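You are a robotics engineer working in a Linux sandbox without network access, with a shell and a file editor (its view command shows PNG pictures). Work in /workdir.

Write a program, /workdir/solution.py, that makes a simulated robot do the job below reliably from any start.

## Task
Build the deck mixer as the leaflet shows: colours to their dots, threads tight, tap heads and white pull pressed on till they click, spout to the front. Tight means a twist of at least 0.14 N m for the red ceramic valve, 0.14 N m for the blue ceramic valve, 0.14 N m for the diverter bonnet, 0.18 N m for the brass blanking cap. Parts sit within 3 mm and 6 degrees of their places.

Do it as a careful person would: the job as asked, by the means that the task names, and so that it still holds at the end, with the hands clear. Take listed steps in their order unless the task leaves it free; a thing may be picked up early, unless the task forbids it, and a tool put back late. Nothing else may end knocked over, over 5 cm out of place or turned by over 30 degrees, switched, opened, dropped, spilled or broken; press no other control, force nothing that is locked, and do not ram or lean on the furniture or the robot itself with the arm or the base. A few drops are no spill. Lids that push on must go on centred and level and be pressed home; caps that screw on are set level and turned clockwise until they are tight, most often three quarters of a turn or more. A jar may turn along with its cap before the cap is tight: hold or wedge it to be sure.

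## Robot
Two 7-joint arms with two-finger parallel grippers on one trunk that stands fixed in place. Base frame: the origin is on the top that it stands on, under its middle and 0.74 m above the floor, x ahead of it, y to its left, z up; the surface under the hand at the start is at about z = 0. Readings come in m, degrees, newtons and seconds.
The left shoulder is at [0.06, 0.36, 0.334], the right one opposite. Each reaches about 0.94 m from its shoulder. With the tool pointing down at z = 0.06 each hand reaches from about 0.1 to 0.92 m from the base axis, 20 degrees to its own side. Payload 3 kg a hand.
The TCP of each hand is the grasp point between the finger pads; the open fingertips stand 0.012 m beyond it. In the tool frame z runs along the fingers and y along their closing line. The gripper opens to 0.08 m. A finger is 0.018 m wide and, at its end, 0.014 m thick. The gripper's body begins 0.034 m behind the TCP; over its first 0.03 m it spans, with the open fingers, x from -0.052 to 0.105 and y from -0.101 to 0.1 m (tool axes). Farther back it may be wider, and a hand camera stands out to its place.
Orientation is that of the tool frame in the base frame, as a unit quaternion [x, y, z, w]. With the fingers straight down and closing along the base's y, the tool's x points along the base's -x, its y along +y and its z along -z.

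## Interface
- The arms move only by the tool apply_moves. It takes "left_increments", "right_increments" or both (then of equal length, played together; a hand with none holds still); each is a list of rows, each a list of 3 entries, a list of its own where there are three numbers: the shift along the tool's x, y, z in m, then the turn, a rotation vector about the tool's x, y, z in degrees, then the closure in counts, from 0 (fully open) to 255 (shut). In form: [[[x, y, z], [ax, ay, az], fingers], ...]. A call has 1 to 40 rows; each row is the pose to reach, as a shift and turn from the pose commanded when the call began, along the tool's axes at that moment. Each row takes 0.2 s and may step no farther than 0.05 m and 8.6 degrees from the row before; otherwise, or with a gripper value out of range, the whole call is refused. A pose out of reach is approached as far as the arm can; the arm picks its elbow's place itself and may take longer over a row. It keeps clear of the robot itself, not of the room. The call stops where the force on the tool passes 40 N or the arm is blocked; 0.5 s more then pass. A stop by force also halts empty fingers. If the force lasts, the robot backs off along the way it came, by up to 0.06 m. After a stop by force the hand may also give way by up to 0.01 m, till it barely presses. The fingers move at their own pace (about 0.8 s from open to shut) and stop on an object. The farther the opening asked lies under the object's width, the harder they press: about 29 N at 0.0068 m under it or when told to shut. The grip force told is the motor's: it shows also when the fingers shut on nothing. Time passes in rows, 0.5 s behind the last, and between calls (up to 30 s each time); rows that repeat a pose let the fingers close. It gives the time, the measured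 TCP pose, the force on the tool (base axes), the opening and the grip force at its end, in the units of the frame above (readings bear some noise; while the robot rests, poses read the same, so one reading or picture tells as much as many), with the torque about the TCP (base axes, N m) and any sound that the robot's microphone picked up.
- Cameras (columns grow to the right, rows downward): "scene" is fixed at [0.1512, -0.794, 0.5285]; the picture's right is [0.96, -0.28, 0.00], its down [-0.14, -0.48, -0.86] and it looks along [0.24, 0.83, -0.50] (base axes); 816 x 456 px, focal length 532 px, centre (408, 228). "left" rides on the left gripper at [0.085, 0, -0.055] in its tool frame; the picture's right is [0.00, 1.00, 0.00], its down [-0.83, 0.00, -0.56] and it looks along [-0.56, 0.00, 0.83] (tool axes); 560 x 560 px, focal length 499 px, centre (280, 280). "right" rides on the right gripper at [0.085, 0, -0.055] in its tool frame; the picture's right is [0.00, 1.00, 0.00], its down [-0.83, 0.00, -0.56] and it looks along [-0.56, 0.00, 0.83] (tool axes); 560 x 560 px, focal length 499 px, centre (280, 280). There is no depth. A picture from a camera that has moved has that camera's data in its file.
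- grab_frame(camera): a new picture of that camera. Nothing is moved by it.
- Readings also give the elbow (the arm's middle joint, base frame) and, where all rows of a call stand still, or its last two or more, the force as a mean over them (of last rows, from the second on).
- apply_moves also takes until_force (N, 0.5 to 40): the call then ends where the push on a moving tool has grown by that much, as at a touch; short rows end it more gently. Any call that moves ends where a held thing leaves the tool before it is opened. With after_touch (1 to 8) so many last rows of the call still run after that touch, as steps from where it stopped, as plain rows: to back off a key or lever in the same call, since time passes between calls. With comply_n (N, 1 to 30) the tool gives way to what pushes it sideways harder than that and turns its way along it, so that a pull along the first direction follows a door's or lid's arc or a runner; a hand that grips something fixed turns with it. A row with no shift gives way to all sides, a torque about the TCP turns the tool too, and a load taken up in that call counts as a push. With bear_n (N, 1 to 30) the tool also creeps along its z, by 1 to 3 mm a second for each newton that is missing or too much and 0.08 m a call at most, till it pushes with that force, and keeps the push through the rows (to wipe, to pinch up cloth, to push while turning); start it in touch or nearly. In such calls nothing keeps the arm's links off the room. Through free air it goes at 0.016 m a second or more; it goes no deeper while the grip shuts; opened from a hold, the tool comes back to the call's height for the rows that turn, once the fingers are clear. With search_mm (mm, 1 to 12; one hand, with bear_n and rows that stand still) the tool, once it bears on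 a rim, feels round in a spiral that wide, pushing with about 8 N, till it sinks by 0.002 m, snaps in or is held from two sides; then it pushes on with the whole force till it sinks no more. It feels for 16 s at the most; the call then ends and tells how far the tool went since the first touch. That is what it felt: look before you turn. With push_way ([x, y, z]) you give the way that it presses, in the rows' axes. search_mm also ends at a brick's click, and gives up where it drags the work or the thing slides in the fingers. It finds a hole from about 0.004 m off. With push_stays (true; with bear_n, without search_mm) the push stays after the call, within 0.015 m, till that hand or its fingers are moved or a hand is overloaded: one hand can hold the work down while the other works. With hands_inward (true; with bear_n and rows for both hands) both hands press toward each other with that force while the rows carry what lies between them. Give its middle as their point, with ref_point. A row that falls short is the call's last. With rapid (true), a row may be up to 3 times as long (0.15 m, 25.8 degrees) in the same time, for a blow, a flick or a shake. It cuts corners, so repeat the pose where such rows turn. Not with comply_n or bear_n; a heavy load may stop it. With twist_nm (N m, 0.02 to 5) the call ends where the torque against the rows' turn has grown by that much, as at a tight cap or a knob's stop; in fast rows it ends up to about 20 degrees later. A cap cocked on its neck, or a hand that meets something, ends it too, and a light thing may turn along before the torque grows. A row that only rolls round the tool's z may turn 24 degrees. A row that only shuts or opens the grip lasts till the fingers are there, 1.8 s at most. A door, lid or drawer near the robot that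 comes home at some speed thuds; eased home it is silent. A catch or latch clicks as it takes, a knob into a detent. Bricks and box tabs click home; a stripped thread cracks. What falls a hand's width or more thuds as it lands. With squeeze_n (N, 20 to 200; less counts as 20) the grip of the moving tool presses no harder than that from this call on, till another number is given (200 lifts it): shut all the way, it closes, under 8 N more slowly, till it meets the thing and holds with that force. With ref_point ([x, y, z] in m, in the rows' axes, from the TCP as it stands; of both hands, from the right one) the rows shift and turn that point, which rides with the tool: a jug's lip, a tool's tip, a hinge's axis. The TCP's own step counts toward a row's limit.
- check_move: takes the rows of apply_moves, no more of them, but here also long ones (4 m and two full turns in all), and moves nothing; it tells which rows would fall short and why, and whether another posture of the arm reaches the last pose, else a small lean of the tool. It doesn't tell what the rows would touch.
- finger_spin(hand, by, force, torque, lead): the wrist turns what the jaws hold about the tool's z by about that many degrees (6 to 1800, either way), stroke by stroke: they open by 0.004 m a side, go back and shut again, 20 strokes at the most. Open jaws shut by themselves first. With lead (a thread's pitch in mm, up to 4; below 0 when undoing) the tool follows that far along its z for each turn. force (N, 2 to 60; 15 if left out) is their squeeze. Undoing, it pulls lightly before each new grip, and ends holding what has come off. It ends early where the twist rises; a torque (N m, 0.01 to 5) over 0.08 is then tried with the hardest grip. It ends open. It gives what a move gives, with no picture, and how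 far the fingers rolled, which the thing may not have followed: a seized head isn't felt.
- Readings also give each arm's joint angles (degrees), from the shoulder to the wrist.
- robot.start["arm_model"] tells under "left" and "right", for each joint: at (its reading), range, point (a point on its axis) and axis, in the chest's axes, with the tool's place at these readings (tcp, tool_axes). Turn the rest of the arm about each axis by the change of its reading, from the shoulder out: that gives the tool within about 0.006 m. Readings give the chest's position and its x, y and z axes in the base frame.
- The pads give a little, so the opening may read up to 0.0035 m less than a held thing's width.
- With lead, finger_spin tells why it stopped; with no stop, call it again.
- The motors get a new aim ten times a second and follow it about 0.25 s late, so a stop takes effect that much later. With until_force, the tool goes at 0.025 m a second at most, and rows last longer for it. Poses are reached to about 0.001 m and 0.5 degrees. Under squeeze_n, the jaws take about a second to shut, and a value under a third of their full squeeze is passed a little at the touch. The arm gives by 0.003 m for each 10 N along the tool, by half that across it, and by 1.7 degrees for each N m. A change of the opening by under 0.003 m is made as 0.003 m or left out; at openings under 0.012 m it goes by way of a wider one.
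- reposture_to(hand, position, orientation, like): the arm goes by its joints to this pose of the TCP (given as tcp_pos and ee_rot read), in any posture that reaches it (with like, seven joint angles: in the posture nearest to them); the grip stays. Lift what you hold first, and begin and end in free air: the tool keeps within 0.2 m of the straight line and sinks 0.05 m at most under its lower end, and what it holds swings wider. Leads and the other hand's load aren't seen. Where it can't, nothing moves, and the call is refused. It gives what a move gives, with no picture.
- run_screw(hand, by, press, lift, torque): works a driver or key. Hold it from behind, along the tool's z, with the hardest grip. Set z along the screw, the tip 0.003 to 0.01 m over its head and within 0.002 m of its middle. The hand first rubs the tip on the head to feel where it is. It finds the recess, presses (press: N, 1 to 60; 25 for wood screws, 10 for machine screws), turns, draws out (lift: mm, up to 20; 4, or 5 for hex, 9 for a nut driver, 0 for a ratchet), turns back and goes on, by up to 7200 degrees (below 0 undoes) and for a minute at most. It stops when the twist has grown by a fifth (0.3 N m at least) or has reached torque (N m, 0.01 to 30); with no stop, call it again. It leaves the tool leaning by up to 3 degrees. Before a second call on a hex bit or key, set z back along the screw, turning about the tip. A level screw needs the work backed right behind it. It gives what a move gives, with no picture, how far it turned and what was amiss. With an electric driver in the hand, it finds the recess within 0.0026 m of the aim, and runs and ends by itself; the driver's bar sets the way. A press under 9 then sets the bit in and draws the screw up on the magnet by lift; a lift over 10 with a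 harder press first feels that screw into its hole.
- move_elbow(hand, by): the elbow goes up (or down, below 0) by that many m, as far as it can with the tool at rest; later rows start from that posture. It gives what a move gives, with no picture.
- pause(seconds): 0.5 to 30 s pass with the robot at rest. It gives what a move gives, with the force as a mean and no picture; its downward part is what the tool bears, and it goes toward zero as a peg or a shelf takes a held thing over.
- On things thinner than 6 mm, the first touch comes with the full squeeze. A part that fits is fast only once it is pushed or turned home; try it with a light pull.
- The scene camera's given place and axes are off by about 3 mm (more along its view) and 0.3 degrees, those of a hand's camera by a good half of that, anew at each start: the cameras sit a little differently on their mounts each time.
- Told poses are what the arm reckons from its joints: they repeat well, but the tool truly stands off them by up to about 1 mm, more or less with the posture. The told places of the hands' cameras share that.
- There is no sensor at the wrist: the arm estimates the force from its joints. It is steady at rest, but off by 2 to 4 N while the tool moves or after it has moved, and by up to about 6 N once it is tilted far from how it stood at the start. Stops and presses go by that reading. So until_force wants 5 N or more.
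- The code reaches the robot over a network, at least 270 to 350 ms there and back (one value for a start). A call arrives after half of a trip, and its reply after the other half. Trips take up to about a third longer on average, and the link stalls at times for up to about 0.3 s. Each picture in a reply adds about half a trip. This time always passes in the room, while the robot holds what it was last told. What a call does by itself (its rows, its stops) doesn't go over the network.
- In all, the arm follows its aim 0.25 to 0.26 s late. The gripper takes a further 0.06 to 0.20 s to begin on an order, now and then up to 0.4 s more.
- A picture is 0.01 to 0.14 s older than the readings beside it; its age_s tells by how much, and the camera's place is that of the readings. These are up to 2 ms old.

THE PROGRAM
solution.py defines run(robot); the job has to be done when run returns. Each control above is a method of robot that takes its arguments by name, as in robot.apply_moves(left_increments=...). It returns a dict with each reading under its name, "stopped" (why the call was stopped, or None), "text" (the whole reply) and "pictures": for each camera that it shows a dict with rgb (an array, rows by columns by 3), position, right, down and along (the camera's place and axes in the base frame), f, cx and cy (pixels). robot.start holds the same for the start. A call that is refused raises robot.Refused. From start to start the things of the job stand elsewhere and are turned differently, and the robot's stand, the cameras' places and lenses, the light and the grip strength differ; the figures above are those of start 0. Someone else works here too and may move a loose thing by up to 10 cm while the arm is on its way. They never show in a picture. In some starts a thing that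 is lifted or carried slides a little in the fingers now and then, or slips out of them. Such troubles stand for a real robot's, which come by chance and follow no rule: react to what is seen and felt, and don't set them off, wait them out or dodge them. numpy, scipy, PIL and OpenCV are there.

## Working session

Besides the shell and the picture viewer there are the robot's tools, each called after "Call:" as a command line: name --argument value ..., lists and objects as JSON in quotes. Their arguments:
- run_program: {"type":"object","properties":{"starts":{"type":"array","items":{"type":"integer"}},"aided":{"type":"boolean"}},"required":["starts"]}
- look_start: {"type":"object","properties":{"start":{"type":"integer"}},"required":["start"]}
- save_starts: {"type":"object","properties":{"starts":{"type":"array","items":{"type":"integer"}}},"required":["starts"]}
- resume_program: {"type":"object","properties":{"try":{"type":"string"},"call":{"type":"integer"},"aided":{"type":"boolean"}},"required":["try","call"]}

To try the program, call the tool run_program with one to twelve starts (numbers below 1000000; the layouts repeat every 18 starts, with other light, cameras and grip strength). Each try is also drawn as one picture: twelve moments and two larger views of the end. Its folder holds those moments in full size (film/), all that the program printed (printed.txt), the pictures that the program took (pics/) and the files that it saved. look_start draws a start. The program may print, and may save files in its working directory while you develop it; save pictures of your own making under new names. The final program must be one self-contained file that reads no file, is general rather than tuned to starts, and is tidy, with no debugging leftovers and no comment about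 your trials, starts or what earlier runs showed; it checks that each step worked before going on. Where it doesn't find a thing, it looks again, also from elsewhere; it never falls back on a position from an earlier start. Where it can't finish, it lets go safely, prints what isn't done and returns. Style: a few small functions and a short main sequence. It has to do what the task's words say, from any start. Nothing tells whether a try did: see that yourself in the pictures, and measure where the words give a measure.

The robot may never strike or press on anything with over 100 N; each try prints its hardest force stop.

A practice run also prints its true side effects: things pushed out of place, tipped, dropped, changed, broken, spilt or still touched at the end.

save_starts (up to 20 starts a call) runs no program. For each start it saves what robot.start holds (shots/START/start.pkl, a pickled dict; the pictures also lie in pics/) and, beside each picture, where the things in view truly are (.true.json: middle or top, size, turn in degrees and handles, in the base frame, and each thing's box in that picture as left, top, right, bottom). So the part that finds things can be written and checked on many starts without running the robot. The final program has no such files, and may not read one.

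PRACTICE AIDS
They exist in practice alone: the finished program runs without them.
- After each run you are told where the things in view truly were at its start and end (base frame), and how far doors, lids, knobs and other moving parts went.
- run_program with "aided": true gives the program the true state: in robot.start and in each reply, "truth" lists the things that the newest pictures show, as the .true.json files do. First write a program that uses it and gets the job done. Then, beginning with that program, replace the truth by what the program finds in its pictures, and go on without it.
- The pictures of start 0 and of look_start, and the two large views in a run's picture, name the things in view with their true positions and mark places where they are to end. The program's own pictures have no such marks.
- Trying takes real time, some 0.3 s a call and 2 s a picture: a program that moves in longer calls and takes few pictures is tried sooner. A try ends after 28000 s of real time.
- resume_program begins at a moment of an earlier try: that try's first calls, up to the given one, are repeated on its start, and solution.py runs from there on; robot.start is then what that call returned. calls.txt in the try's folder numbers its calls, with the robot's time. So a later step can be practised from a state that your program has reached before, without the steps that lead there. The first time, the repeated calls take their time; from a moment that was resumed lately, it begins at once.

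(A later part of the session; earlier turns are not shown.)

```bash
cd /workdir && ls && wc -l src/* dev/*.py && cat src/a_geom.py src/b_parts.py
```

```text
dev
pics
runs
shots
solution.py
src
start0
   53 src/a_geom.py
  117 src/b_parts.py
  300 src/c_arm.py
  108 src/f_plan.py
   31 dev/aid.py
   19 dev/e1.py
   12 dev/e10.py
   14 dev/e11.py
   21 dev/e12.py
   28 dev/e2.py
   42 dev/e3.py
   50 dev/e4.py
   50 dev/e5.py
   96 dev/e6.py
   21 dev/e7.py
   11 dev/e8.py
    6 dev/e9.py
  107 dev/job0.py
   41 dev/kin0.py
   44 dev/lib0.py
   13 dev/lst.py
   14 dev/m1.py
   37 dev/m2.py
   14 dev/mont.py
   16 dev/o1.py
   15 dev/o2.py
   24 dev/o3.py
   12 dev/o4.py
   39 dev/o5.py
   23 dev/o6.py
   17 dev/o7.py
   39 dev/truth.py
   31 dev/vis.py
 1465 total
from collections import namedtuple

import cv2
import numpy as np
from scipy.ndimage import map_coordinates
from scipy.sparse.csgraph import dijkstra
from scipy.spatial import cKDTree
from scipy.spatial.transform import Rotation

MM = 0.001
UP = np.array([0.0, 0.0, 1.0])


class Trouble(Exception):
    """A step did not work out; the caller may look again and retry."""


# ------------------------------------------------------------------ geometry

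def unit(v):
    return v / (np.linalg.norm(v, axis=-1, keepdims=True) + 1e-12)


def turn(axis, degrees):
    return Rotation.from_rotvec(unit(np.array(axis, float)) * degrees, degrees=True).as_matrix()


def angle(a, b):
    return np.degrees(np.arccos(np.clip(unit(a) @ unit(b), -1, 1)))


def heading(v):
    return np.degrees(np.arctan2(v[1], v[0]))


def tool(yaw, pitch=0.0):
    """Tool axes with the fingers down; the camera looks toward yaw, and pitch swings the fingers that way."""
    return turn(UP, yaw) @ turn([0, 1, 0], -pitch) @ np.diag([-1.0, 1.0, -1.0])


def frame(axis):
    """A rotation whose z is the given axis."""
    x = unit(np.cross([0.0, 1.0, 0.0] if abs(axis[1]) < 0.9 else [1.0, 0.0, 0.0], axis))
    return np.c_[x, np.cross(axis, x), axis]


def lattice(*ranges):
    return np.stack(np.meshgrid(*ranges, indexing='ij'), -1).reshape(-1, len(ranges))


def ring(radius, height, count):
    a = np.linspace(0, 2 * np.pi, count, endpoint=False)
    return np.c_[radius * np.cos(a), radius * np.sin(a), np.full(count, height)]


# ------------------------------------------------------------------ the parts

class Kind:
    """A sort of part. Its outline runs from the foot up as (radius, height, material up to that corner), in mm."""

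    def __init__(self, name, outline, grip, side_grip, count=1):
        self.name, self.outline, self.count = name, outline, count
        self.grip, self.side_grip = grip * MM, side_grip * MM  # TCP heights for taking it standing, and lying
        self.corners = np.array([corner[:2] for corner in outline], float) * MM
        self.radius, self.height = self.corners.max(0)
        self.width = 2 * np.interp(self.grip - 0.009, self.corners[:, 1], self.corners[:, 0])
        self.points = np.concatenate([ring(r, z, int(r / 0.0007) + 1) for a, b in zip(self.corners, self.corners[1:])
                                      for r, z in np.linspace(a, b, int(np.linalg.norm(b - a) / 0.005) + 2)])


def valve(colour):
    return Kind(f'{colour} ceramic valve', [(0, 0, ''), (11, 0, 'brass'), (11, 6, 'brass'), (14.5, 6, 'brass'), (14.5, 20, 'brass'), (9, 20, 'brass'),
                 (9, 32, colour), (4, 32, colour), (4, 45, 'brass'), (0, 45, 'brass')], 35, 21)


def tap_head(colour):
    return Kind(f'{colour} tap head', [(0, 0, ''), (20, 0, 'chrome'), (20, 23, 'mirror'), (18, 26, 'chrome'), (15, 26, 'chrome'), (0, 26, colour)], 22, 16)


SEAL = Kind('black seat seal', [(5, 0, ''), (11, 0, 'black'), (11, 10, 'black'), (5, 10, 'black')], 17, 8, 2)
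RED_VALVE, BLUE_VALVE, RED_HEAD, BLUE_HEAD = valve('red'), valve('blue'), tap_head('red'), tap_head('blue')
PISTON = Kind('diverter piston', [(0, 0, ''), (8, 0, 'brass'), (8, 3.5, 'brass'), (8, 6.5, 'black'), (8, 12, 'brass'), (4.25, 12, 'brass'),
                                  (4.25, 35, 'brass'), (2.75, 35, 'brass'), (2.75, 43, 'brass'), (0, 43, 'brass')], 34, 28)
CHECK = Kind('green check valve', [(0, 0, ''), (7.2, 0, 'green'), (7.2, 10.5, 'green'), (7.2, 13.5, 'black'), (7.2, 24, 'green'), (0, 24, 'green')], 28, 17)
BONNET = Kind('diverter bonnet', [(14, 0, ''), (18, 0, 'chrome'), (18, 16, 'mirror'), (4.5, 16, 'chrome')], 17, 12)
CAP = Kind('brass blanking cap', [(13.5, 0, ''), (17, 0, 'brass'), (17, 21, 'brass'), (0, 21, 'brass')], 20, 14)
SHROUD = Kind('chrome shroud', [(20, 0, ''), (23, 0, 'chrome'), (23, 33, 'mirror'), (19, 37, 'chrome'), (10, 37, 'chrome')], 33, 22, 2)
PULL = Kind('white diverter pull', [(3, 0, ''), (11, 0, 'white'), (11, 14, 'white'), (7.5, 18, 'white'), (0, 18, 'white')], 15.5, 12)
SPOUT = Kind('swivel spout', [(0, 0, ''), (11, 0, 'brass'), (11, 24, 'brass'), (17, 24, 'chrome'), (17, 29, 'chrome'), (10.5, 30, 'chrome'),
                              (10.5, 72, 'mirror')], 91, 0)
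# The spout's tube goes on from its riser in an arch toward its -x.
ARCH = np.array([(-35 + 35 * np.cos(a), 0, 72 + 35 * np.sin(a)) for a in np.linspace(0, np.pi / 2, 10)]
                + [(x, 0, 107) for x in range(-42, -84, -7)]
                + [(-83 - 15 * np.sin(a), 0, 92 + 15 * np.cos(a)) for a in np.linspace(0, np.pi / 2, 5)]
                + [(-98, 0, z) for z in (86, 80, 74)]) * MM
TUBE_RADIUS = 0.0105
SPOUT.points = np.concatenate([SPOUT.points] + [ARCH + TUBE_RADIUS * d for d in unit(lattice(*[(-1, 0, 1)] * 3))])
KINDS = [SEAL, RED_VALVE, BLUE_VALVE, PISTON, CHECK, BONNET, CAP, SHROUD, RED_HEAD, BLUE_HEAD, PULL, SPOUT]

# The mixer body, in mm about its central boss, with x to the rear and y toward the red dot.
DECK = 36
HOT, COLD, MIDDLE, DIVERTER, OUTLET = (0, 100), (0, -100), (0, 0), (42, 36), (42, -36)
BOSSES = [(HOT, 19, 52), (COLD, 19, 52), (MIDDLE, 18, 61), (DIVERTER, 14, 54), (OUTLET, 13, 54)]
MAT_HALF, MAT_TOP = np.array([0.14, 0.35]), 0.006


class Part:
    """One part, and where it is: its foot and its axes."""

    def __init__(self, kind, foot, axes):
        self.kind, self.foot, self.axes = kind, np.array(foot, float), axes

    @property
    def axis(self):
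        return self.axes[:, 2]

    @property
    def tilt(self):
        return angle(self.axis, UP)

    @property
    def middle(self):
        return self.foot + self.axis * self.kind.height / 2

    @property
    def points(self):
        return self.foot + self.kind.points @ self.axes.T

    def seen_from(self, p, R):
        return Part(self.kind, R.T @ (self.foot - p), R.T @ self.axes)

    def carried_by(self, p, R):
        return Part(self.kind, p + R @ self.foot, R @ self.axes)


class Bench:
    """What is known of the things on the bench, and a cloud of points that the arms keep away from."""

    def __init__(self):
        self.loose, self.fitted = [], []  # fitted parts are kept in the body's frame
        self.body = self.mat = self.leaflet = self.holder = None  # each a place and axes
        self.update()

    def on_body(self, site, height=0.0):
        return self.body[0] + self.body[1] @ np.r_[site, height] * MM

    def mat_depth(self, points):
        """How far inside the mat's edge the points lie."""
        return (MAT_HALF - np.abs((points - self.mat[0]) @ self.mat[1])[..., :2]).min(-1)

    def ground(self, points):
        return MAT_TOP * (self.mat_depth(points) > 0)

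    def update(self, without=None):
        clouds = [lattice(np.arange(-0.13, 0.08, 0.02), [-0.04, 0, 0.04], np.arange(0, 0.11, 0.02))]  # the clamp
        clouds += [part.points for part in self.loose if part is not without]
        if self.leaflet:
            rise, across = lattice(np.linspace(0, 1, 25), np.linspace(-0.21, 0.21, 35)).T
            clouds.append(self.leaflet[0] + np.c_[0.134 * rise, across, 0.265 * rise] @ self.leaflet[1].T)
        else:
            clouds.append(lattice(np.arange(0.46, 0.7, 0.03), np.arange(-0.5, 0.5, 0.03), [0.1, 0.265]))
        if self.body:
            deck = lattice(np.arange(-32, 69, 5), np.arange(-135, 136, 5), [20, DECK])
            own = [deck[(deck[:, 0] < 34) | (np.abs(deck[:, 1]) <= 60)] * MM] + [part.points for part in self.fitted]
            own += [ring(r * MM, z * MM, 28) + np.r_[site, 0] * MM for site, r, top in BOSSES for z in (top - 7, top)]
            clouds.append(self.body[0] + np.concatenate(own) @ self.body[1].T)
        if self.holder is not None:
            clouds += [self.holder + ring(0.018, z, 24) for z in (0.01, 0.024)]
        self.points = np.concatenate(clouds)
        self.tree = cKDTree(self.points)
```

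```bash
cd /workdir && cat src/c_arm.py src/f_plan.py
```

```text
# ------------------------------------------------------------------ the arms

CAMERA_PLACE = np.array([0.085, 0.0, -0.055])
CAMERA_ALONG = np.array([-0.562, 0.0, 0.827])
FINGERTIP = 0.0115
# Boxes in the tool frame: centre and half size in mm, and their turn about the tool's y.
HAND_BOXES = [((0, 0, -52), (22, 103, 18), 0), ((0, 0, -90), (31, 105, 22), 0), ((0, 0, -135), (45, 98, 23), 0),
              ((-38, 0, -63), (16, 22, 19), 0), ((92, 0, -66), (14, 16, 14), -34), ((55, 0, -82), (30, 8, 8), -20)]
EASY_POSTURE = np.array([15.0, 10.0, 0.0, 130.0, 0.0, 45.0, 0.0])
OVERHEAD = np.array([0.0, -25.0, 0.0, 140.0, 0.0, 65.0])
PARKED = np.array([0.0, -30.0, 0.0, 65.0, 0.0, 60.0, 0.0])
REACH_LIMIT = np.array([0.68, 0.86])  # the arms keep over the bench: farthest x, and farthest y to either side
ROOMY = 0.03  # with less clearance than this the links are moved along straight, checked lines only
JOINT_WEIGHT = np.array([1.0, 1.0, 0.8, 0.8, 0.5, 0.5, 0.3])


def hand_boxes(opening, load=()):
    side = opening / 2 / MM
    fingers = [((0, s * (side + y), z), half, 0) for s in (-1, 1)
               for y, z, half in ((7, 2.3, (9, 7, 9.2)), (14, -11, (10, 6, 4.5)), (18, -25, (10.5, 9, 9.5)))]
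    boxes = HAND_BOXES + fingers + list(load)
    return [(np.array(c) * MM, np.array(h) * MM, turn([0, 1, 0], a)) for c, h, a in boxes]


def hand_clearance(p, R, boxes, points):
    """Least distance, up to 0.03 m, between the points and the hand at each of the poses p, R."""
    p, R = np.reshape(p, (-1, 3)), np.reshape(R, (-1, 3, 3))
    gap = np.full(len(p), 0.03)
    for i in range(len(p)):
        local = (points - p[i]) @ R[i]
        local = local[(np.abs(local[:, :2]).max(1) < 0.16) & (np.abs(local[:, 2]) < 0.19)]
        for centre, half, axes in boxes if len(local) else ():
            out = np.abs((local - centre) @ axes) - half
            out = out[(out[:, 0] < 0.03) & (out[:, 1] < 0.03) & (out[:, 2] < 0.03)]
            if len(out):
                gap[i] = min(gap[i], (np.linalg.norm(np.maximum(out, 0), axis=1) + np.minimum(out.max(1), 0)).min())
    return gap


def hand_floor(p, R, boxes):
    """The lowest corner of every box of the hand, as (poses, boxes, 3)."""
    p, R = np.reshape(p, (-1, 1, 3)), np.reshape(R, (-1, 3, 3))
    corners = []
    for centre, half, axes in boxes:
        A = R @ axes
        corners.append(R @ centre - np.einsum('nij,nj->ni', A, half * np.where(A[:, 2] < 0, -1, 1)))
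    return p + np.stack(corners, 1)


class Chain:
    """Kinematics of one arm, and spheres that cover it."""

    def __init__(self, model, chest):
        self.at = np.array(model['at'])
        self.low, self.high = np.array(model['range']).T
        self.point, self.axis = np.array(model['point']) + chest, unit(np.array(model['axis']))
        self.tcp, self.axes = np.array(model['tcp']) + chest, np.array(model['tool_axes']).T
        self.cross = np.array([np.cross(np.eye(3), a) for a in self.axis])
        shoulder, upper, elbow, wrist = self.point[[0, 2, 3, 4]]
        fore = self.axis[4] * np.sign(self.axis[4] @ (wrist - elbow))
        side = self.axis[5] * self.axis[0, 2]
        balls = [(0, shoulder + k * self.axis[1], 0.064) for k in (-0.065, 0, 0.065)]
        balls += [(0, shoulder - k * UP, r) for k, r in ((0.08, 0.066), (0.15, 0.064), (0.22, 0.075), (0.3, 0.1))]
        balls += [(1, shoulder + k * (upper - shoulder), 0.062) for k in (0.3, 0.55, 0.8)]
        balls += [(2, elbow + k * self.axis[3], 0.062) for k in (-0.05, 0.05)]
        balls += [(3, wrist - k * fore, 0.061) for k in (0.31, 0.23)]
        balls += [(4, wrist - k * fore + s * side, r) for k, s, r in
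                  ((0.17, 0.05, 0.052), (0.11, 0.08, 0.038), (0.06, 0.085, 0.042), (0, 0.07, 0.06), (0, 0, 0.058))]
        balls += [(6, self.tcp - k * self.axes[:, 2], 0.05) for k in (0.235, 0.18)]
        self.links = len(balls)
        balls += [(6, self.tcp + self.axes @ (0, y, z), 0.042) for y in (-0.07, 0, 0.07) for z in (-0.065, -0.12)]
        balls += [(6, self.tcp + self.axes @ c, r) for c, r in
                  (((0.092, 0, -0.066), 0.025), ((-0.04, 0, -0.062), 0.028), ((0, 0.03, -0.01), 0.03),
                   ((0, -0.03, -0.01), 0.03))]
        self.link, self.centre, self.radius = (np.array(column) for column in zip(*balls))

    def frames(self, q):
        q = np.radians(np.atleast_2d(q) - self.at)[:, :, None, None]
        R, t, Rs, ts = np.eye(3)[None], 0.0, [], []
        for i, K in enumerate(self.cross):
            Q = np.eye(3) + np.sin(q[:, i]) * K + (1 - np.cos(q[:, i])) * (K @ K)
            t = t + (R @ (self.point[i] - Q @ self.point[i])[..., None])[..., 0]
            R = R @ Q
            Rs.append(R)
            ts.append(t)
        return np.stack(Rs, 1), np.stack(ts, 1)

    def pose(self, q):
        R, t = self.frames(q)
        return R[:, 6] @ self.tcp + t[:, 6], R[:, 6] @ self.axes

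    def spheres(self, q):
        R, t = self.frames(q)
        return np.einsum('nkij,kj->nki', R[:, self.link], self.centre) + t[:, self.link]

    def solve(self, p, goal, q, rounds=30, margin=5):
        """Joint angles for a pose from each of the seeds q, and which of them reach it."""
        q = np.array(np.atleast_2d(q), float)
        for _ in range(rounds):
            R, t = self.frames(q)
            tcp = R[:, 6] @ self.tcp + t[:, 6]
            twist = Rotation.from_matrix(goal @ np.swapaxes(R[:, 6] @ self.axes, 1, 2)).as_rotvec()
            error = np.c_[p - tcp, 0.3 * twist]
            if np.abs(error).max() < 1e-4:
                break
            axes = np.einsum('nkij,kj->nki', R, self.axis)
            J = np.concatenate([np.cross(axes, tcp[:, None] - np.einsum('nkij,kj->nki', R, self.point) - t),
                                0.3 * axes], 2)
            for _ in range(2):
                step = np.degrees(J @ np.linalg.solve(np.swapaxes(J, 1, 2) @ J + 2e-4 * np.eye(6), error[..., None]))
                step = step[..., 0]
                J = J * ~(((q <= self.low + margin) & (step < 0)) | ((q >= self.high - margin) & (step > 0)))[..., None]
            step *= np.minimum(1, 30 / (np.abs(step).max(1, keepdims=True) + 1e-9))
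            q = np.clip(q + step, self.low + margin, self.high - margin)
        return q, np.linalg.norm(error, axis=1) < 0.001

    def strain(self, q):
        """How awkward the postures are: near the joints' ends, or far from an easy posture."""
        room = np.minimum(q - self.low, self.high - q)
        return (np.maximum(0, 22 - room) ** 2).sum(-1) / 6 + np.abs(q - EASY_POSTURE) @ [0, 0.1, 0.3, 0, 0.3, 0, 0.05]


class Arm:
    """One arm: its readings, planned travel by the joints, and straight moves of the tool."""

    def __init__(self, robot, hand, readings, room):
        self.robot, self.hand, self.readings, self.room = robot, hand, readings, room
        self.chain = Chain(readings['arm_model'][hand], np.array(readings['chest position']))
        self.random = np.random.default_rng(0)
        self.other, self.grip, self.load, self.way_out = None, 0, (), []

    def read(self, name):
        return np.array(self.readings[self.hand + '_' + name], float)

    @property
    def p(self):
        return self.read('tcp_pos')

    @property
    def R(self):
        return Rotation.from_quat(self.read('ee_rot')).as_matrix()

    @property
    def q(self):
        return self.read('joint angles')

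    @property
    def opening(self):
        return float(self.read('width'))

    def call(self, control, **arguments):
        try:
            reply = getattr(self.robot, control)(**arguments)
        except self.robot.Refused as refusal:
            raise Trouble(f'{control} was refused: {refusal}')
        self.readings.update(reply)
        return reply

    def rows(self, rows, **options):
        """Plays rows of (shift, turn) in the tool's axes, and returns the first reply that tells of a stop."""
        for first in range(0, len(rows), 40):
            done = rows[first - 1] if first else (np.zeros(3), np.zeros(3))
            back = Rotation.from_rotvec(done[1], degrees=True).inv()
            part = [[back.apply(np.array(shift) - done[0]).tolist(),
                     (back * Rotation.from_rotvec(spin, degrees=True)).as_rotvec(degrees=True).tolist(), self.grip]
                    for shift, spin in rows[first:first + 40]]
            reply = self.call('apply_moves', **{self.hand + '_increments': part}, **options)
            if reply['stopped']:
                break
        return reply

    def line(self, p, R=None, speed=0.15, spin=35.0):
        shift = self.R.T @ (p - self.p)
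        twist = np.zeros(3) if R is None else Rotation.from_matrix(self.R.T @ R).as_rotvec(degrees=True)
        n = int(np.ceil(max(np.linalg.norm(shift) / speed, np.linalg.norm(twist) / spin, 0.2) * 5 - 1e-6))
        return [(shift * k / n, twist * k / n) for k in range(1, n + 1)]

    def move(self, p, R=None, speed=0.15, spin=35.0, settle=0, **options):
        rows = self.line(p, R, speed, spin)
        return self.rows(rows + rows[-1:] * settle, **options)

    def stay(self, count, **options):
        return self.rows([(np.zeros(3), np.zeros(3))] * count, **options)

    def set_opening(self, opening):
        self.grip = int(round(255 * np.clip(1 - opening / 0.08, 0, 1)))

    def reaches(self, poses):
        rows = [[shift.tolist(), twist.tolist(), self.grip] for shift, twist in (self.line(*pose)[-1] for pose in poses)]
        return 'fall short' not in self.robot.check_move(**{self.hand + '_increments': rows})['text']

    def link_clearance(self, q, other):
        """Least gap of the links to the room and the table, and of the whole arm to itself and the other arm."""
        chain, n = self.chain, self.chain.links
        balls = chain.spheres(q)
        moving, near, far = (chain.link >= 2) & (np.arange(len(chain.link)) < n), chain.link <= 1, chain.link >= 4
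        gaps = [self.room.tree.query(balls[:, moving], distance_upper_bound=0.15)[0] - chain.radius[moving],
                balls[:, moving, 2] - chain.radius[moving] - 0.01]
        for ours, centres, radii in ((far, balls[:, near], chain.radius[near]),
                                     (slice(n, None), balls[:, chain.link == 3], chain.radius[chain.link == 3]),
                                     (chain.link >= 1, self.other.chain.spheres(other), chain.radius)):
            apart = np.linalg.norm(balls[:, ours, None] - centres[:, None], axis=-1)
            gaps.append((apart - chain.radius[ours, None] - radii - 0.01).reshape(len(balls), -1))
        return np.concatenate(gaps, 1).min(1)

    def postures(self, poses, count=24):
        """Clear postures that run through the poses in turn, as (cost, angles at the last pose), best first."""
        chain = self.chain
        q = EASY_POSTURE + self.random.uniform(-1, 1, (count, 7)) * [90, 60, 110, 35, 150, 50, 130]
        q[0], q[1] = self.q, EASY_POSTURE
        cost, least = np.zeros(count), np.full(count, 1.0)
        for i, (p, R) in enumerate(poses):
            last, (q, good) = q, chain.solve(p, R, q)
            least = np.minimum(least, self.link_clearance(q, PARKED))
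            good &= (least > 0) & ((i == 0) | (np.abs(q - last)[:, :6].max(1) < 40))
            q, cost, least = q[good], (cost + chain.strain(q) / len(poses))[good], least[good]
            if not good.any():
                return []
        cost += np.abs(q - self.q) @ JOINT_WEIGHT / 16 + np.interp(least, [0, 0.012, ROOMY, 0.05], [400, 150, 25, 0])
        return sorted(zip(cost, q), key=lambda pair: pair[0])

    def path_to(self, goal, barred):
        """A short chain of postures to the goal, joined by clear straight joint moves that avoid the barred ones."""
        chain, boxes, other = self.chain, hand_boxes(self.opening, self.load), self.other.q

        def clearance(q):
            p, R = chain.pose(q)
            lowest = hand_floor(p, R, boxes)[..., 2].min(1)
            tall = self.room.points[self.room.points[:, 2] > lowest.min() - 0.03]
            inside = REACH_LIMIT - np.abs(chain.spheres(q)[..., :2]) - chain.radius[:, None]
            return np.min([self.link_clearance(q, other) - 0.005, lowest - 0.006, inside.min((1, 2)),
                           hand_clearance(p, R, boxes, tall)], 0)

        def clear(a, b):
            q = np.linspace(a, b, int(np.abs(b - a).max() / 2.5) + 2)
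            away = np.abs(q[:, None] - ends).max(2)
            if any(((np.abs(q - bad).max(1) < 8) & (away.min(1) > 8)).any() for bad in barred):
                return False
            return (clearance(q) >= np.minimum((allowed + away * 0.0004).min(1), 0.02)).all()

        def route_through(nodes):
            nodes = np.r_[ends, nodes[clearance(nodes) > 0.0199]]
            cost, known = np.linalg.norm((nodes[:, None] - nodes) * JOINT_WEIGHT, axis=2) + 15, set()
            for _ in range(500):
                before, route = dijkstra(cost, indices=1, return_predecessors=True)[1], [0]
                while route[-1] > 1 or len(route) == 1:
                    route.append(before[route[-1]])
                if route[-1] != 1:
                    break
                for i, j in zip(route, route[1:]):
                    if (i, j) not in known and not clear(nodes[i], nodes[j]):
                        cost[i, j] = cost[j, i] = 0
                        break
                    known.add((i, j))
                else:
                    return nodes[route]

        ends = np.array([self.q, goal])
        allowed = np.minimum(clearance(ends), 0.02) - 0.002
        p, R = chain.pose(ends)
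        lifted = np.concatenate([chain.solve(p + UP * rise, R, ends)[0] for rise in (0.04, 0.08, 0.14, 0.2)])
        turned = np.c_[np.tile(OVERHEAD, (6, 1)), np.repeat(ends[:, 6], 3)]
        turned[:, 0] = np.tile([ends[0, 0], ends[:, 0].mean(), ends[1, 0]], 2)
        spread = self.random.normal(size=(200, 7)) * self.random.uniform(0.2, 1.3, (200, 1)) * [25, 20, 25, 18, 25, 22, 25]
        between = ends[0] + self.random.uniform(0, 1, (200, 1)) * (ends[1] - ends[0]) + spread - [0, 10, 0, 5, 0, 0, 0]
        for nodes in (np.r_[lifted, turned], np.r_[lifted, turned, np.clip(between, chain.low + 6, chain.high - 6)]):
            path = route_through(nodes)
            if path is not None:
                return path
        raise Trouble('no clear way for the arm')

    def travel(self, goal):
        """Goes by the joints to the goal posture, in hops short enough to keep to the planned way."""
        barred = []
        while self.way_out:
            self.move(*self.way_out.pop(0), speed=0.1)
        while np.abs(goal - self.q).max() > 3:
            path = self.path_to(goal, barred)
            hops = [q for a, b in zip(path, path[1:]) for q in np.linspace(a, b, int(np.abs(b - a)[:6].max() / 55) + 2)[1:]]
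            for q in hops:
                p, R = self.chain.pose(q)
                try:
                    reply = self.call('reposture_to', hand=self.hand, position=p[0].tolist(), like=q.tolist(),
                                      orientation=Rotation.from_matrix(R[0]).as_quat().tolist())
                except Trouble:
                    barred += [q, (q + self.q) / 2]
                    if len(barred) > 6:
                        raise
                    break
                if reply['stopped']:
                    raise Trouble(reply['stopped'])
            else:
                return

    def go(self, goal):
        """Parks the other arm and travels."""
        self.other.travel(PARKED)
        self.travel(goal)


# ------------------------------------------------------------------ choosing grasps

HOVER = 0.06  # the hand looks from this far back along its fingers before it closes in
REGRASP = 200  # what it costs to have to put a part down and take it anew
# A pose for an arm to work in: it closes in from `back` with this opening and load, and then may roll by `sweep`.
Option = namedtuple('Option', 'cost arm p R opening back load sweep', defaults=(HOVER, (), 0))
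# The arm travels to `posture`; from there it goes straight through the poses of `way`, the last being the hover.
Plan = namedtuple('Plan', 'cost option posture way')


def near(bench, p):
    return bench.points[np.linalg.norm(bench.points - p, axis=1) < 0.35]


def way_in(bench, option, posture):
    """A roomy posture from which a straight line leads to the hover pose, and that line; or None."""
    arm, R = option.arm, option.R
    hover = option.p - R[:, 2] * option.back
    shoulder = min((a.chain.point[0] for a in (arm, arm.other)), key=lambda s: np.linalg.norm(s - hover))
    away, boxes = heading(hover - shoulder), hand_boxes(option.opening, option.load)
    for swerve, rise in ((0, 0.6), (-40, 0.6), (40, 0.6), (0, 1.5), (-75, 0.6), (75, 0.6)):
        q, direction = posture[None], turn(UP, away + swerve) @ unit(np.array([1, 0, rise]))
        for p in hover + np.arange(0, 0.25, 0.015)[:, None] * direction:
            q, good = arm.chain.solve(p, R, q)
            gap = arm.link_clearance(q, PARKED)[0]
            if not good[0] or gap < 0 or hand_clearance(p, R, boxes, near(bench, p))[0] < 0.004:
                break
            if gap >= ROOMY:
                return q[0], [(p, R), (hover, R)]


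def cheapest(bench, options):
    """A plan for the best option that keeps clear of everything, or None."""
    best, gaps = Plan(np.inf, None, None, None), {}
    for option in sorted(options, key=lambda option: option.cost):
        cost, arm, p, R, opening, back, load, sweep = option
        if cost + 10 > best.cost:
            break
        poses = [(p, R @ turn(UP, roll)) for roll in np.arange(sweep, 0, -10)]
        poses += [(p - R[:, 2] * back * k, R) for k in (0, 0.1, 0.25, 0.5, 1)]
        key = (p.tobytes(), R.tobytes(), back, sweep)
        if key not in gaps:
            gaps[key] = hand_clearance(*zip(*poses), hand_boxes(opening, load), near(bench, p)).min()
        cost += np.interp(gaps[key], [0.002, 0.006, 0.012], [150, 30, 0])
        if gaps[key] > 0.002 and cost + 10 < best.cost:
            for strain, posture in arm.postures(poses[:-4:5] + poses[-1:])[:2]:
                entry = way_in(bench, option, posture) if cost + strain < best.cost else None
                if entry:
                    best = Plan(cost + strain, option, *entry)
    return best if best.option else None


def headroom(bench, p, R, opening):
    """How far the fingers, and the rest of the hand, are above the ground."""
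    corners = hand_floor(p, R, hand_boxes(opening))[0]
    height = corners[:, 2] - MAT_TOP * (bench.mat_depth(corners) > -0.012)
    return height[len(HAND_BOXES):].min(), height[:len(HAND_BOXES)].min()


def load_of(part, p, R):
    """The box round a held part, in the tool's frame."""
    points = part.seen_from(p, R).points / MM
    return [((points.max(0) + points.min(0)) / 2, np.ptp(points, axis=0) / 2 * 0.9, 0)]


def stands_flat(bench, part):
    return part.tilt < 5 and abs(bench.mat_depth(part.foot)) > part.kind.corners[1, 0] + 0.001


def standing_grasps(bench, part):
    """Grasps as (cost, p, R, opening); those without cost hold the part ready to be fitted."""
    kind, opening = part.kind, 2 * part.kind.radius + 0.014
    for yaw, pitch in lattice(range(-180, 180, 15), (0, -12, 12, -22, 22, -32, 32, -42)):
        if pitch == 0 and stands_flat(bench, part):
            yield 0, part.foot + UP * kind.grip, tool(yaw), opening
        else:
            p = part.foot + part.axis * (kind.grip - FINGERTIP) + UP * FINGERTIP
            yield REGRASP + abs(pitch), p, tool(yaw, pitch), opening


def lying_grasps(part):
    """Grasps across a lying part, leaning as far toward its top as may be; or lengthwise, just to move it."""
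    kind = part.kind
    for quarter, skew, pitch in lattice((0, 90, 180, 270), (0, -12, 12, -24, 24), range(-48, 37, 6)):
        R = tool(heading(part.axis) + quarter + skew, pitch)
        cost, slack = REGRASP + 5 * abs(skew), 0.014 + 0.02 * np.sin(np.radians(abs(skew)))
        if quarter % 180 == 0:
            cost += min(200, 6 * max(0, angle(R[:, 2], -part.axis) - 38))
            yield cost, part.foot + part.axis * kind.side_grip, R, 2 * kind.radius + slack
        elif pitch % 12 == 0:
            yield cost + 260 + abs(pitch), part.middle, R, kind.height + slack + 0.004


def grasp_options(bench, part, fitting_costs):
    """The arms' options for taking the part; an arm that cannot fit it will have to put it down for the other."""
    if part.kind is SPOUT:
        grasps = [(0, part.foot + part.axes @ [-0.005, 0, SPOUT.grip], part.axes @ tool(yaw), 0.04) for yaw in (180, 0)]
    else:
        grasps = lying_grasps(part) if part.tilt > 50 else standing_grasps(bench, part)
    for cost, p, R, opening in grasps:
        fingers, rest = headroom(bench, p, R, opening)
        rise = max(0, 0.0015 - fingers)
        if rest + rise > 0.004:
            for arm, fitting in fitting_costs.items():
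                for back, extra in ((HOVER, 0), (0.036, 40)):
                    yield Option((cost or fitting) + extra + 3000 * rise * (part.tilt < 50), arm, p + UP * rise, R, opening, back)
```

```bash
cd /workdir && cat dev/truth.py dev/o4.py dev/job0.py dev/e11.py dev/e12.py
```

```text
import pickle, time
def kind_of(name): return next((k for k in KINDS if k.name == name), None)
def part_from(t, head=None):
    k = kind_of(t['name']); c = np.array(t['centre'])
    if k is SPOUT:
        A = turn(UP, t['yaw'] + 90) @ turn([0, 1, 0], -t['tilt'])
        return Part(k, c + A @ [0.046, 0, -0.0645], A)
    h = t['yaw'] - 90 if head is None else head
    A = turn(UP, h) @ turn([0, 1, 0], t['tilt'] if t['tilt'] > 40 else 0)
    foot = c - A[:, 2] * k.height / 2
    if t['tilt'] == 0: foot[2] = t['foot_top_z'][0]
    return Part(k, foot, A)
def body_from(t):
    A = turn(UP, t['yaw'] + 90); return np.array(t['centre']) * [1, 1, 0] - A @ [0.0175, 0, 0], A
def bench_from(T):
    b = Bench(); seen = set()
    for t in T:
        key = (t['name'], tuple(t.get('centre', ())))
        if key in seen or 'yaw' not in t: continue
        seen.add(key); A = turn(UP, t['yaw'] + 90); c = np.array(t['centre']) * [1, 1, 0]
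        if 'body' in t['name']: b.body = body_from(t); b.mat = b.mat or (c + A @ [0.029, 0, 0], A)
        elif 'leaflet' in t['name']: b.leaflet = (c - A @ [0.0965, 0, 0], A)
        elif kind_of(t['name']):
            b.loose.append(part_from(t))
            if 'spout' in t['name']: b.holder = b.loose[-1].foot
    b.update(); return b
def make_arms(robot, bench):
    readings = dict(robot.start)
    L, R = (Arm(robot, h, readings, bench) for h in ('left', 'right'))
    L.other, R.other = R, L
    return L, R
LOG = []
def grab(arm, tag, **more):
    rep = arm.call('grab_frame', camera=arm.hand)
    P = dict(rep['pictures'][arm.hand]); rgb = P.pop('rgb')
    LOG.append(dict(tag=tag, P=P, png=cv2.imencode('.png', rgb)[1], hand=arm.hand, p=arm.p, R=arm.R, opening=arm.opening, q={a.hand: a.q for a in (arm, arm.other)}, truth=rep.get('truth'), **more))
    return rep
def dump(robot): pickle.dump(dict(model=robot.start.get('arm_model'), chest=robot.start['chest position'], log=LOG), open('log.pkl', 'wb'))
for f in ('src/a_geom.py','src/b_parts.py','src/c_arm.py','src/f_plan.py','dev/truth.py'): exec(open(f).read())
np.set_printoptions(precision=3, suppress=True, linewidth=200)
import sys
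for k in range(int(sys.argv[1]),18,2):
    class Rb: pass
    rb=Rb(); rb.start=pickle.load(open(f'shots/{k}/start.pkl','rb'))
    b=bench_from(pickle.load(open(f'dev/t{k}.pkl','rb'))); L,R=make_arms(rb,b)
    for part in sorted(b.loose,key=lambda p:KINDS.index(p.kind)):
        t0=time.process_time(); b.loose.remove(part); b.update(); pl=cheapest(b,grasp_options(b,part,{L:1,R:1}))
        if pl is None: print(k,part.kind.name,part.foot,'NONE'); continue
        o=pl.option; q=o.arm.postures([(o.p,o.R)]+pl.way[-1:]); q=q[0][1][None]
        if pl.cost>290 or 100<pl.cost<200: print(k,part.kind.name[:8],part.foot[:2],'T%.0f'%part.tilt,'c%.0f'%pl.cost,o.arm.hand[0],pl.posture.round(0),'lean %.0f'%angle(o.R[:,2],-UP),o.back,'gap %.3f'%o.arm.link_clearance(q,PARKED)[0],'%.0fs'%(time.process_time()-t0))

# name: (radius mm, tcp height mm, socket (x, y), rim z, )
SP = {'black seat seal': (11, 17.5), 'ceramic valve': (15, 35), 'diverter piston': (8, 34), 'green check valve': (7.5, 27.5), 'diverter bonnet': (18, 17),
      'brass blanking cap': (17, 19), 'chrome shroud': (23, 33), 'tap head': (21, 22), 'white diverter pull': (11, 15.5), 'swivel spout': (10, 0)}
def spec(n): return next(v for k, v in SP.items() if k in n)
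class Job:
    def __init__(s, robot):
        np.set_printoptions(precision=4, suppress=True, linewidth=200)
        if 'arm_model' not in robot.start: robot.start['arm_model'] = pickle.load(open('/workdir/shots/%d/start.pkl' % START, 'rb'))['arm_model']
        s.L, s.R, s.room = setup(robot); s.log = []; s.robot = robot
        s.T = []
        s.update(pickle.load(open('/workdir/dev/t%d.pkl' % START, 'rb'))); s.update(robot.start.get('truth') or [])
    def update(s, truth):
        new = [t for t in truth if 'yaw' in t and 'board' not in t['name']]
        for t in new:
            same = [o for o in s.T if o['name'] == t['name']]
            if same and (len(same) == 2 or not ('seal' in t['name'] or 'shroud' in t['name'])):
                min(same, key=lambda o: np.linalg.norm(np.subtract(o['centre'], t['centre']))).update(t)
            elif not any(o['centre'] == t['centre'] for o in same): s.T.append(dict(t))
        s.obst()
    def obst(s, skip=None):
        d = {}
        for i, t in enumerate(s.T):
            if t is skip or t.get('held'): continue
            if 'body' in t['name']:
                g = lattice(np.arange(-0.032, 0.068, 0.006), np.arange(-0.135, 0.136, 0.006), [0.02, 0.036]); g = g[(g[:, 0] < 0.033) | (abs(g[:, 1]) < 0.06)]
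                a = np.linspace(0, 6.28, 20)
                for x, y, r, z in ((0, .1, .019, .052), (0, -.1, .019, .052), (0, 0, .018, .061), (.042, .036, .014, .054), (.042, -.036, .013, .054)):
                    g = np.r_[g, np.c_[x + r * np.cos(a), y + r * np.sin(a), z + 0 * a]]
                d[i] = s.site(0, 0) + g @ turn(UP, t['yaw'] + 90).T
            elif 'leaf' in t['name'] or 'spout' in t['name']: d[i] = truth_points(t)
            else:
                g = lattice(np.linspace(0, 6.28, 20), np.linspace(-.5, .5, 5)); r = t['size'][0] / 2
                d[i] = np.array(t['centre']) + np.c_[r * np.cos(g[:, 0]), r * np.sin(g[:, 0]), g[:, 1] * t['size'][2]]
        s.room.set(d)
    def site(s, x, y):
        b = s.get('body'); return np.array(b['centre']) * [1, 1, 0] + turn(UP, b['yaw'] + 90) @ [x - 0.0175, y, 0]
    def get(s, n, k=0): return sorted([t for t in s.T if n in t['name']], key=lambda t: t.get('done', 0))[k]
    def grab(s, a, tag):
        rep = grab(a, s.log, tag); s.update(rep['truth']); pickle.dump(s.log, open('log.pkl', 'wb'))
    def say(s, a, what, rep=None):
        extra = '' if rep is None else ' | '.join([str(rep['stopped'])] + [l for l in rep['text'].split('\n') if not l.startswith(('left_', 'right_', 'chest', 'clock', 'left j', 'right j', 'stopped'))])
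        print('  ', what, a.p, 'F', a.read('wrist_force'), 'Tz', a.read('ft_torque')[2], 'w', a.opening, 'g', a.read('gripper_force'), extra[:330])
    def plan(s, arms, p, opening, yaws, up=0.06, load=()):
        best = []
        for yaw in yaws:
            Rt = tool(yaw); gap = hand_clearance(p, Rt, hand_boxes(opening), s.room.points)[0]
            if gap < 0.001: continue
            for a in arms:
                for c, q in a.postures([(p + UP * up, Rt), (p, Rt)])[:1]:
                    best.append((c + 3000 * max(0, 0.012 - gap), a, q, Rt, gap))
        return min(best, key=lambda b: b[0])
    def pick(s, t, squeeze=30, arms=None):
        r, h = spec(t['name']); op = 2 * r * MM + 0.014
        at = lambda: np.r_[t['centre'][:2], t['foot_top_z'][0] + h * MM]
        yaws = range(-180, 180, 15)
        if 'spout' in t['name']:
            at = lambda: np.r_[np.array(t['centre'][:2]) + [0.022, 0], 0.1255]; yaws = (0, 180)
        for k in range(3):
            s.obst(t); p = at()
            c, a, q, Rt, gap = s.plan(arms or (s.L, s.R), p, op, yaws)
            print('PICK', t['name'], a.hand, 'cost %.0f gap %.3f' % (c, gap), q.round(0), p)
            s.obst(); a.go(q); a.set_opening(op); a.move(p + UP * 0.06, Rt, settle=2); s.grab(a, 'hover ' + t['name'])
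            if np.linalg.norm(at() - p) < 0.002: break
        a.move(p + UP * 0.028, Rt); rep = a.move(p, Rt, speed=0.025, until_force=10)
        a.grip = 255; a.stay(3, squeeze_n=squeeze); s.say(a, 'grip', rep)
        rep = a.move(p + UP * 0.06, Rt, speed=0.06); s.say(a, 'lift', rep)
        t['held'] = 1; s.obst(); a.load = [((0, 0, 15), (r, r, h - 15 if h else 100), 0)]
        s.grab(a, 'lifted ' + t['name'])
        return a
    def above(s, a, t, xy, z, yaws=range(-90, 91, 15)):
        """z: height of the part's foot when seated"""
        p = s.site(*xy) + UP * (z + spec(t['name'])[1] * MM)
        c, _, q, Rt, gap = s.plan((a,), p + UP * 0.012, a.opening + 0.006, yaws, 0.055)
        print('  above cost %.0f gap %.3f' % (c, gap), q.round(0), p)
        a.go(q); a.move(p + UP * 0.067, Rt, settle=2); s.grab(a, 'above ' + t['name'])
        return s.site(*xy) + UP * p[2], Rt
    def down(s, a, p, Rt, start, force=8, speed=0.005):
        a.move(p + UP * start, Rt, speed=0.05, settle=2); s.say(a, 'pre'); s.grab(a, 'pre')
        rep = a.move(p, Rt, speed=speed, until_force=force); s.say(a, 'down', rep); return rep
    def release(s, a, t, extra=0.008, up=0.05):
        a.set_opening(a.opening + extra); a.stay(2); a.move(a.p + UP * up, speed=0.06); a.load = (); t['held'] = 0; t['done'] = 1
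        s.grab(a, 'after ' + t['name']); print('   ->', t['centre'], t['foot_top_z'], t['yaw'], t['tilt'])
    def screw(s, a, torque):
        for k in range(3):
            rep = a.call('finger_spin', hand=a.hand, by=1440, force=20, torque=torque, lead=1.5); s.say(a, 'spin', rep)
            if 'twist' in rep['text']: break

def roll(a, deg, rate, dz=0.0, **kw):
    n = int(np.ceil(abs(deg) / rate)); y0 = heading(a.R[:, 0])
    rep = a.rows([(np.array([0, 0, dz * k / n]), np.array([0, 0, deg * k / n])) for k in range(1, n + 1)], **kw)
    return rep, (y0 - heading(a.R[:, 0]) + 90) % 360 - 90
def tr(j, a, t):
    j.grab(a, 'turn'); b = j.get('body'); print('      truth', t['centre'], t['foot_top_z'], t['yaw'], t['tilt'], 'body', b['centre'], b['yaw'])
def strokes(j, a, t, sweep=100, n=14, tws=(0.15, 0.2, 0.25, 0.3, 0.4), **kw):
    w = a.opening; a.set_opening(w + 0.006); a.stay(3); a.move(a.p + UP * 0.001); tr(j, a, t); a.grip = 255; a.stay(3, squeeze_n=200)
    for k in range(n):
        rep, d = roll(a, sweep, 10, twist_nm=0.16, **kw); j.say(a, 'turn %.0f' % d, rep); tr(j, a, t)
        a.set_opening(w + 0.006); a.stay(3); roll(a, -d, 24); a.grip = 255; a.stay(3)
        if rep['stopped'] and d < 25: break
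    for tw in tws:
        rep, d = roll(a, 40, 1.5, twist_nm=tw); j.say(a, 'tight %.2f %.1f' % (tw, d), rep); tr(j, a, t)
        a.set_opening(w + 0.006); a.stay(3); j.say(a, 'open'); roll(a, -d, 24); a.grip = 255; a.stay(3); j.say(a, 'regrip')
def press(j, a, t, forces=(10, 15, 20, 25, 30, 35)):
    for f in forces:
        rep = a.stay(8, bear_n=min(f, 30)); j.say(a, 'press %d' % f, rep); tr(j, a, t)
        if 'click' in rep['text']: break
START = 0
def near(j, n, x, y): return min([t for t in j.T if n in t['name']], key=lambda t: np.hypot(t['centre'][0] - x, t['centre'][1] - y))
def run(robot):
    j = Job(robot); retract(j.L, j.R)
    t = near(j, 'seal', .228, .186); a = j.pick(t, arms=(j.R,)); p, Rt = j.above(a, t, (0, 0.1), 0.0465); j.down(a, p, Rt, 0.009); j.release(a, t)
    t = j.get('red cer'); a = j.pick(t); p, Rt = j.above(a, t, (0, 0.1), 0.042, yaws=(0, 15, 30, -15, -30)); j.down(a, p, Rt, 0.014)
    strokes(j, a, t); j.release(a, t, 0.008)
    t = j.get('piston'); a = j.pick(t); p, Rt = j.above(a, t, (0.042, 0.036), 0.035); j.down(a, p, Rt, 0.025); j.release(a, t)
    t = j.get('check'); a = j.pick(t); p, Rt = j.above(a, t, (0.042, -0.036), 0.0405); j.down(a, p, Rt, 0.02); j.release(a, t)
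    t = j.get('bonnet'); a = j.pick(t, arms=(j.R,)); p, Rt = j.above(a, t, (0.042, 0.036), 0.042, yaws=(90,)); j.down(a, p, Rt, 0.042); strokes(j, a, t, tws=(0.15, 0.2, 0.25, 0.3)); j.release(a, t)
    t = j.get('brass'); a = j.pick(t, arms=(j.L,)); p, Rt = j.above(a, t, (0.042, -0.036), 0.042, yaws=(8,)); j.down(a, p, Rt, 0.024); strokes(j, a, t, tws=(0.15, 0.2, 0.25, 0.3)); j.release(a, t)
    t = near(j, 'shroud', .329, .163); a = j.pick(t, arms=(j.R,)); p, Rt = j.above(a, t, (0, 0.1), 0.034); j.down(a, p, Rt, 0.03); j.release(a, t)
    t = j.get('red tap'); a = j.pick(t, arms=(j.R,)); p, Rt = j.above(a, t, (0, 0.1), 0.065); j.down(a, p, Rt, 0.03); press(j, a, t); j.release(a, t)
    t = j.get('pull'); a = j.pick(t); p, Rt = j.above(a, t, (0.042, 0.036), 0.062); j.down(a, p, Rt, 0.021); press(j, a, t); j.release(a, t)
def run(robot):
    np.set_printoptions(precision=3, suppress=True, linewidth=200)
    b = bench_from(robot.start['truth']); L, R = make_arms(robot, b); rng = np.random.default_rng(1); out = []
    for a in (L, R):
        a.move(a.p * [1, 1, 0] + UP * 0.36); a.move(np.r_[min(a.p[0], 0.46), a.p[1:]])
    park = np.array([0, -30, 0, 60, 0, 60, 0.])
    for a in (L, R):
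        a.other.travel(park); s = 1 if a is L else -1
        for own in (0, 1):
            for k in range(160):
                if k % 80 == 0: a.travel(np.array([10 if own else 60, -10 if own else 10, 0, 140 if own else 120, 0, 50, (0, -150)[k // 80] + 0.]))
                y0 = heading(-a.R[:, 0])
                th = np.radians(rng.uniform(-60, 65) if own else rng.uniform(-20, 65)); d = rng.uniform(0.13, 0.25)
                side = s if own else -s
                p = np.array([0.06 + d * np.cos(th), side * (0.36 - d * np.sin(th)), rng.choice([0.02, 0.035, 0.08])])
                yaw, pitch = y0 + rng.uniform(-90, 90), rng.choice([0, 0, 15, -15, 30, -30, -45])
                if own and k < 80: pitch = rng.choice([-20, -30, -45]); yaw = -side * np.degrees(th) + rng.uniform(-50, 50)
                shift, twist = a.line(p, tool(yaw, pitch))[-1]
                txt = robot.check_move(**{a.hand + '_increments': [[shift.tolist(), twist.tolist(), 0]]})['text']
                out.append((a.hand, own, a.q, a.other.q, p, yaw, pitch, txt))
    pickle.dump((robot.start['arm_model'], out), open('oracle.pkl', 'wb'))
```

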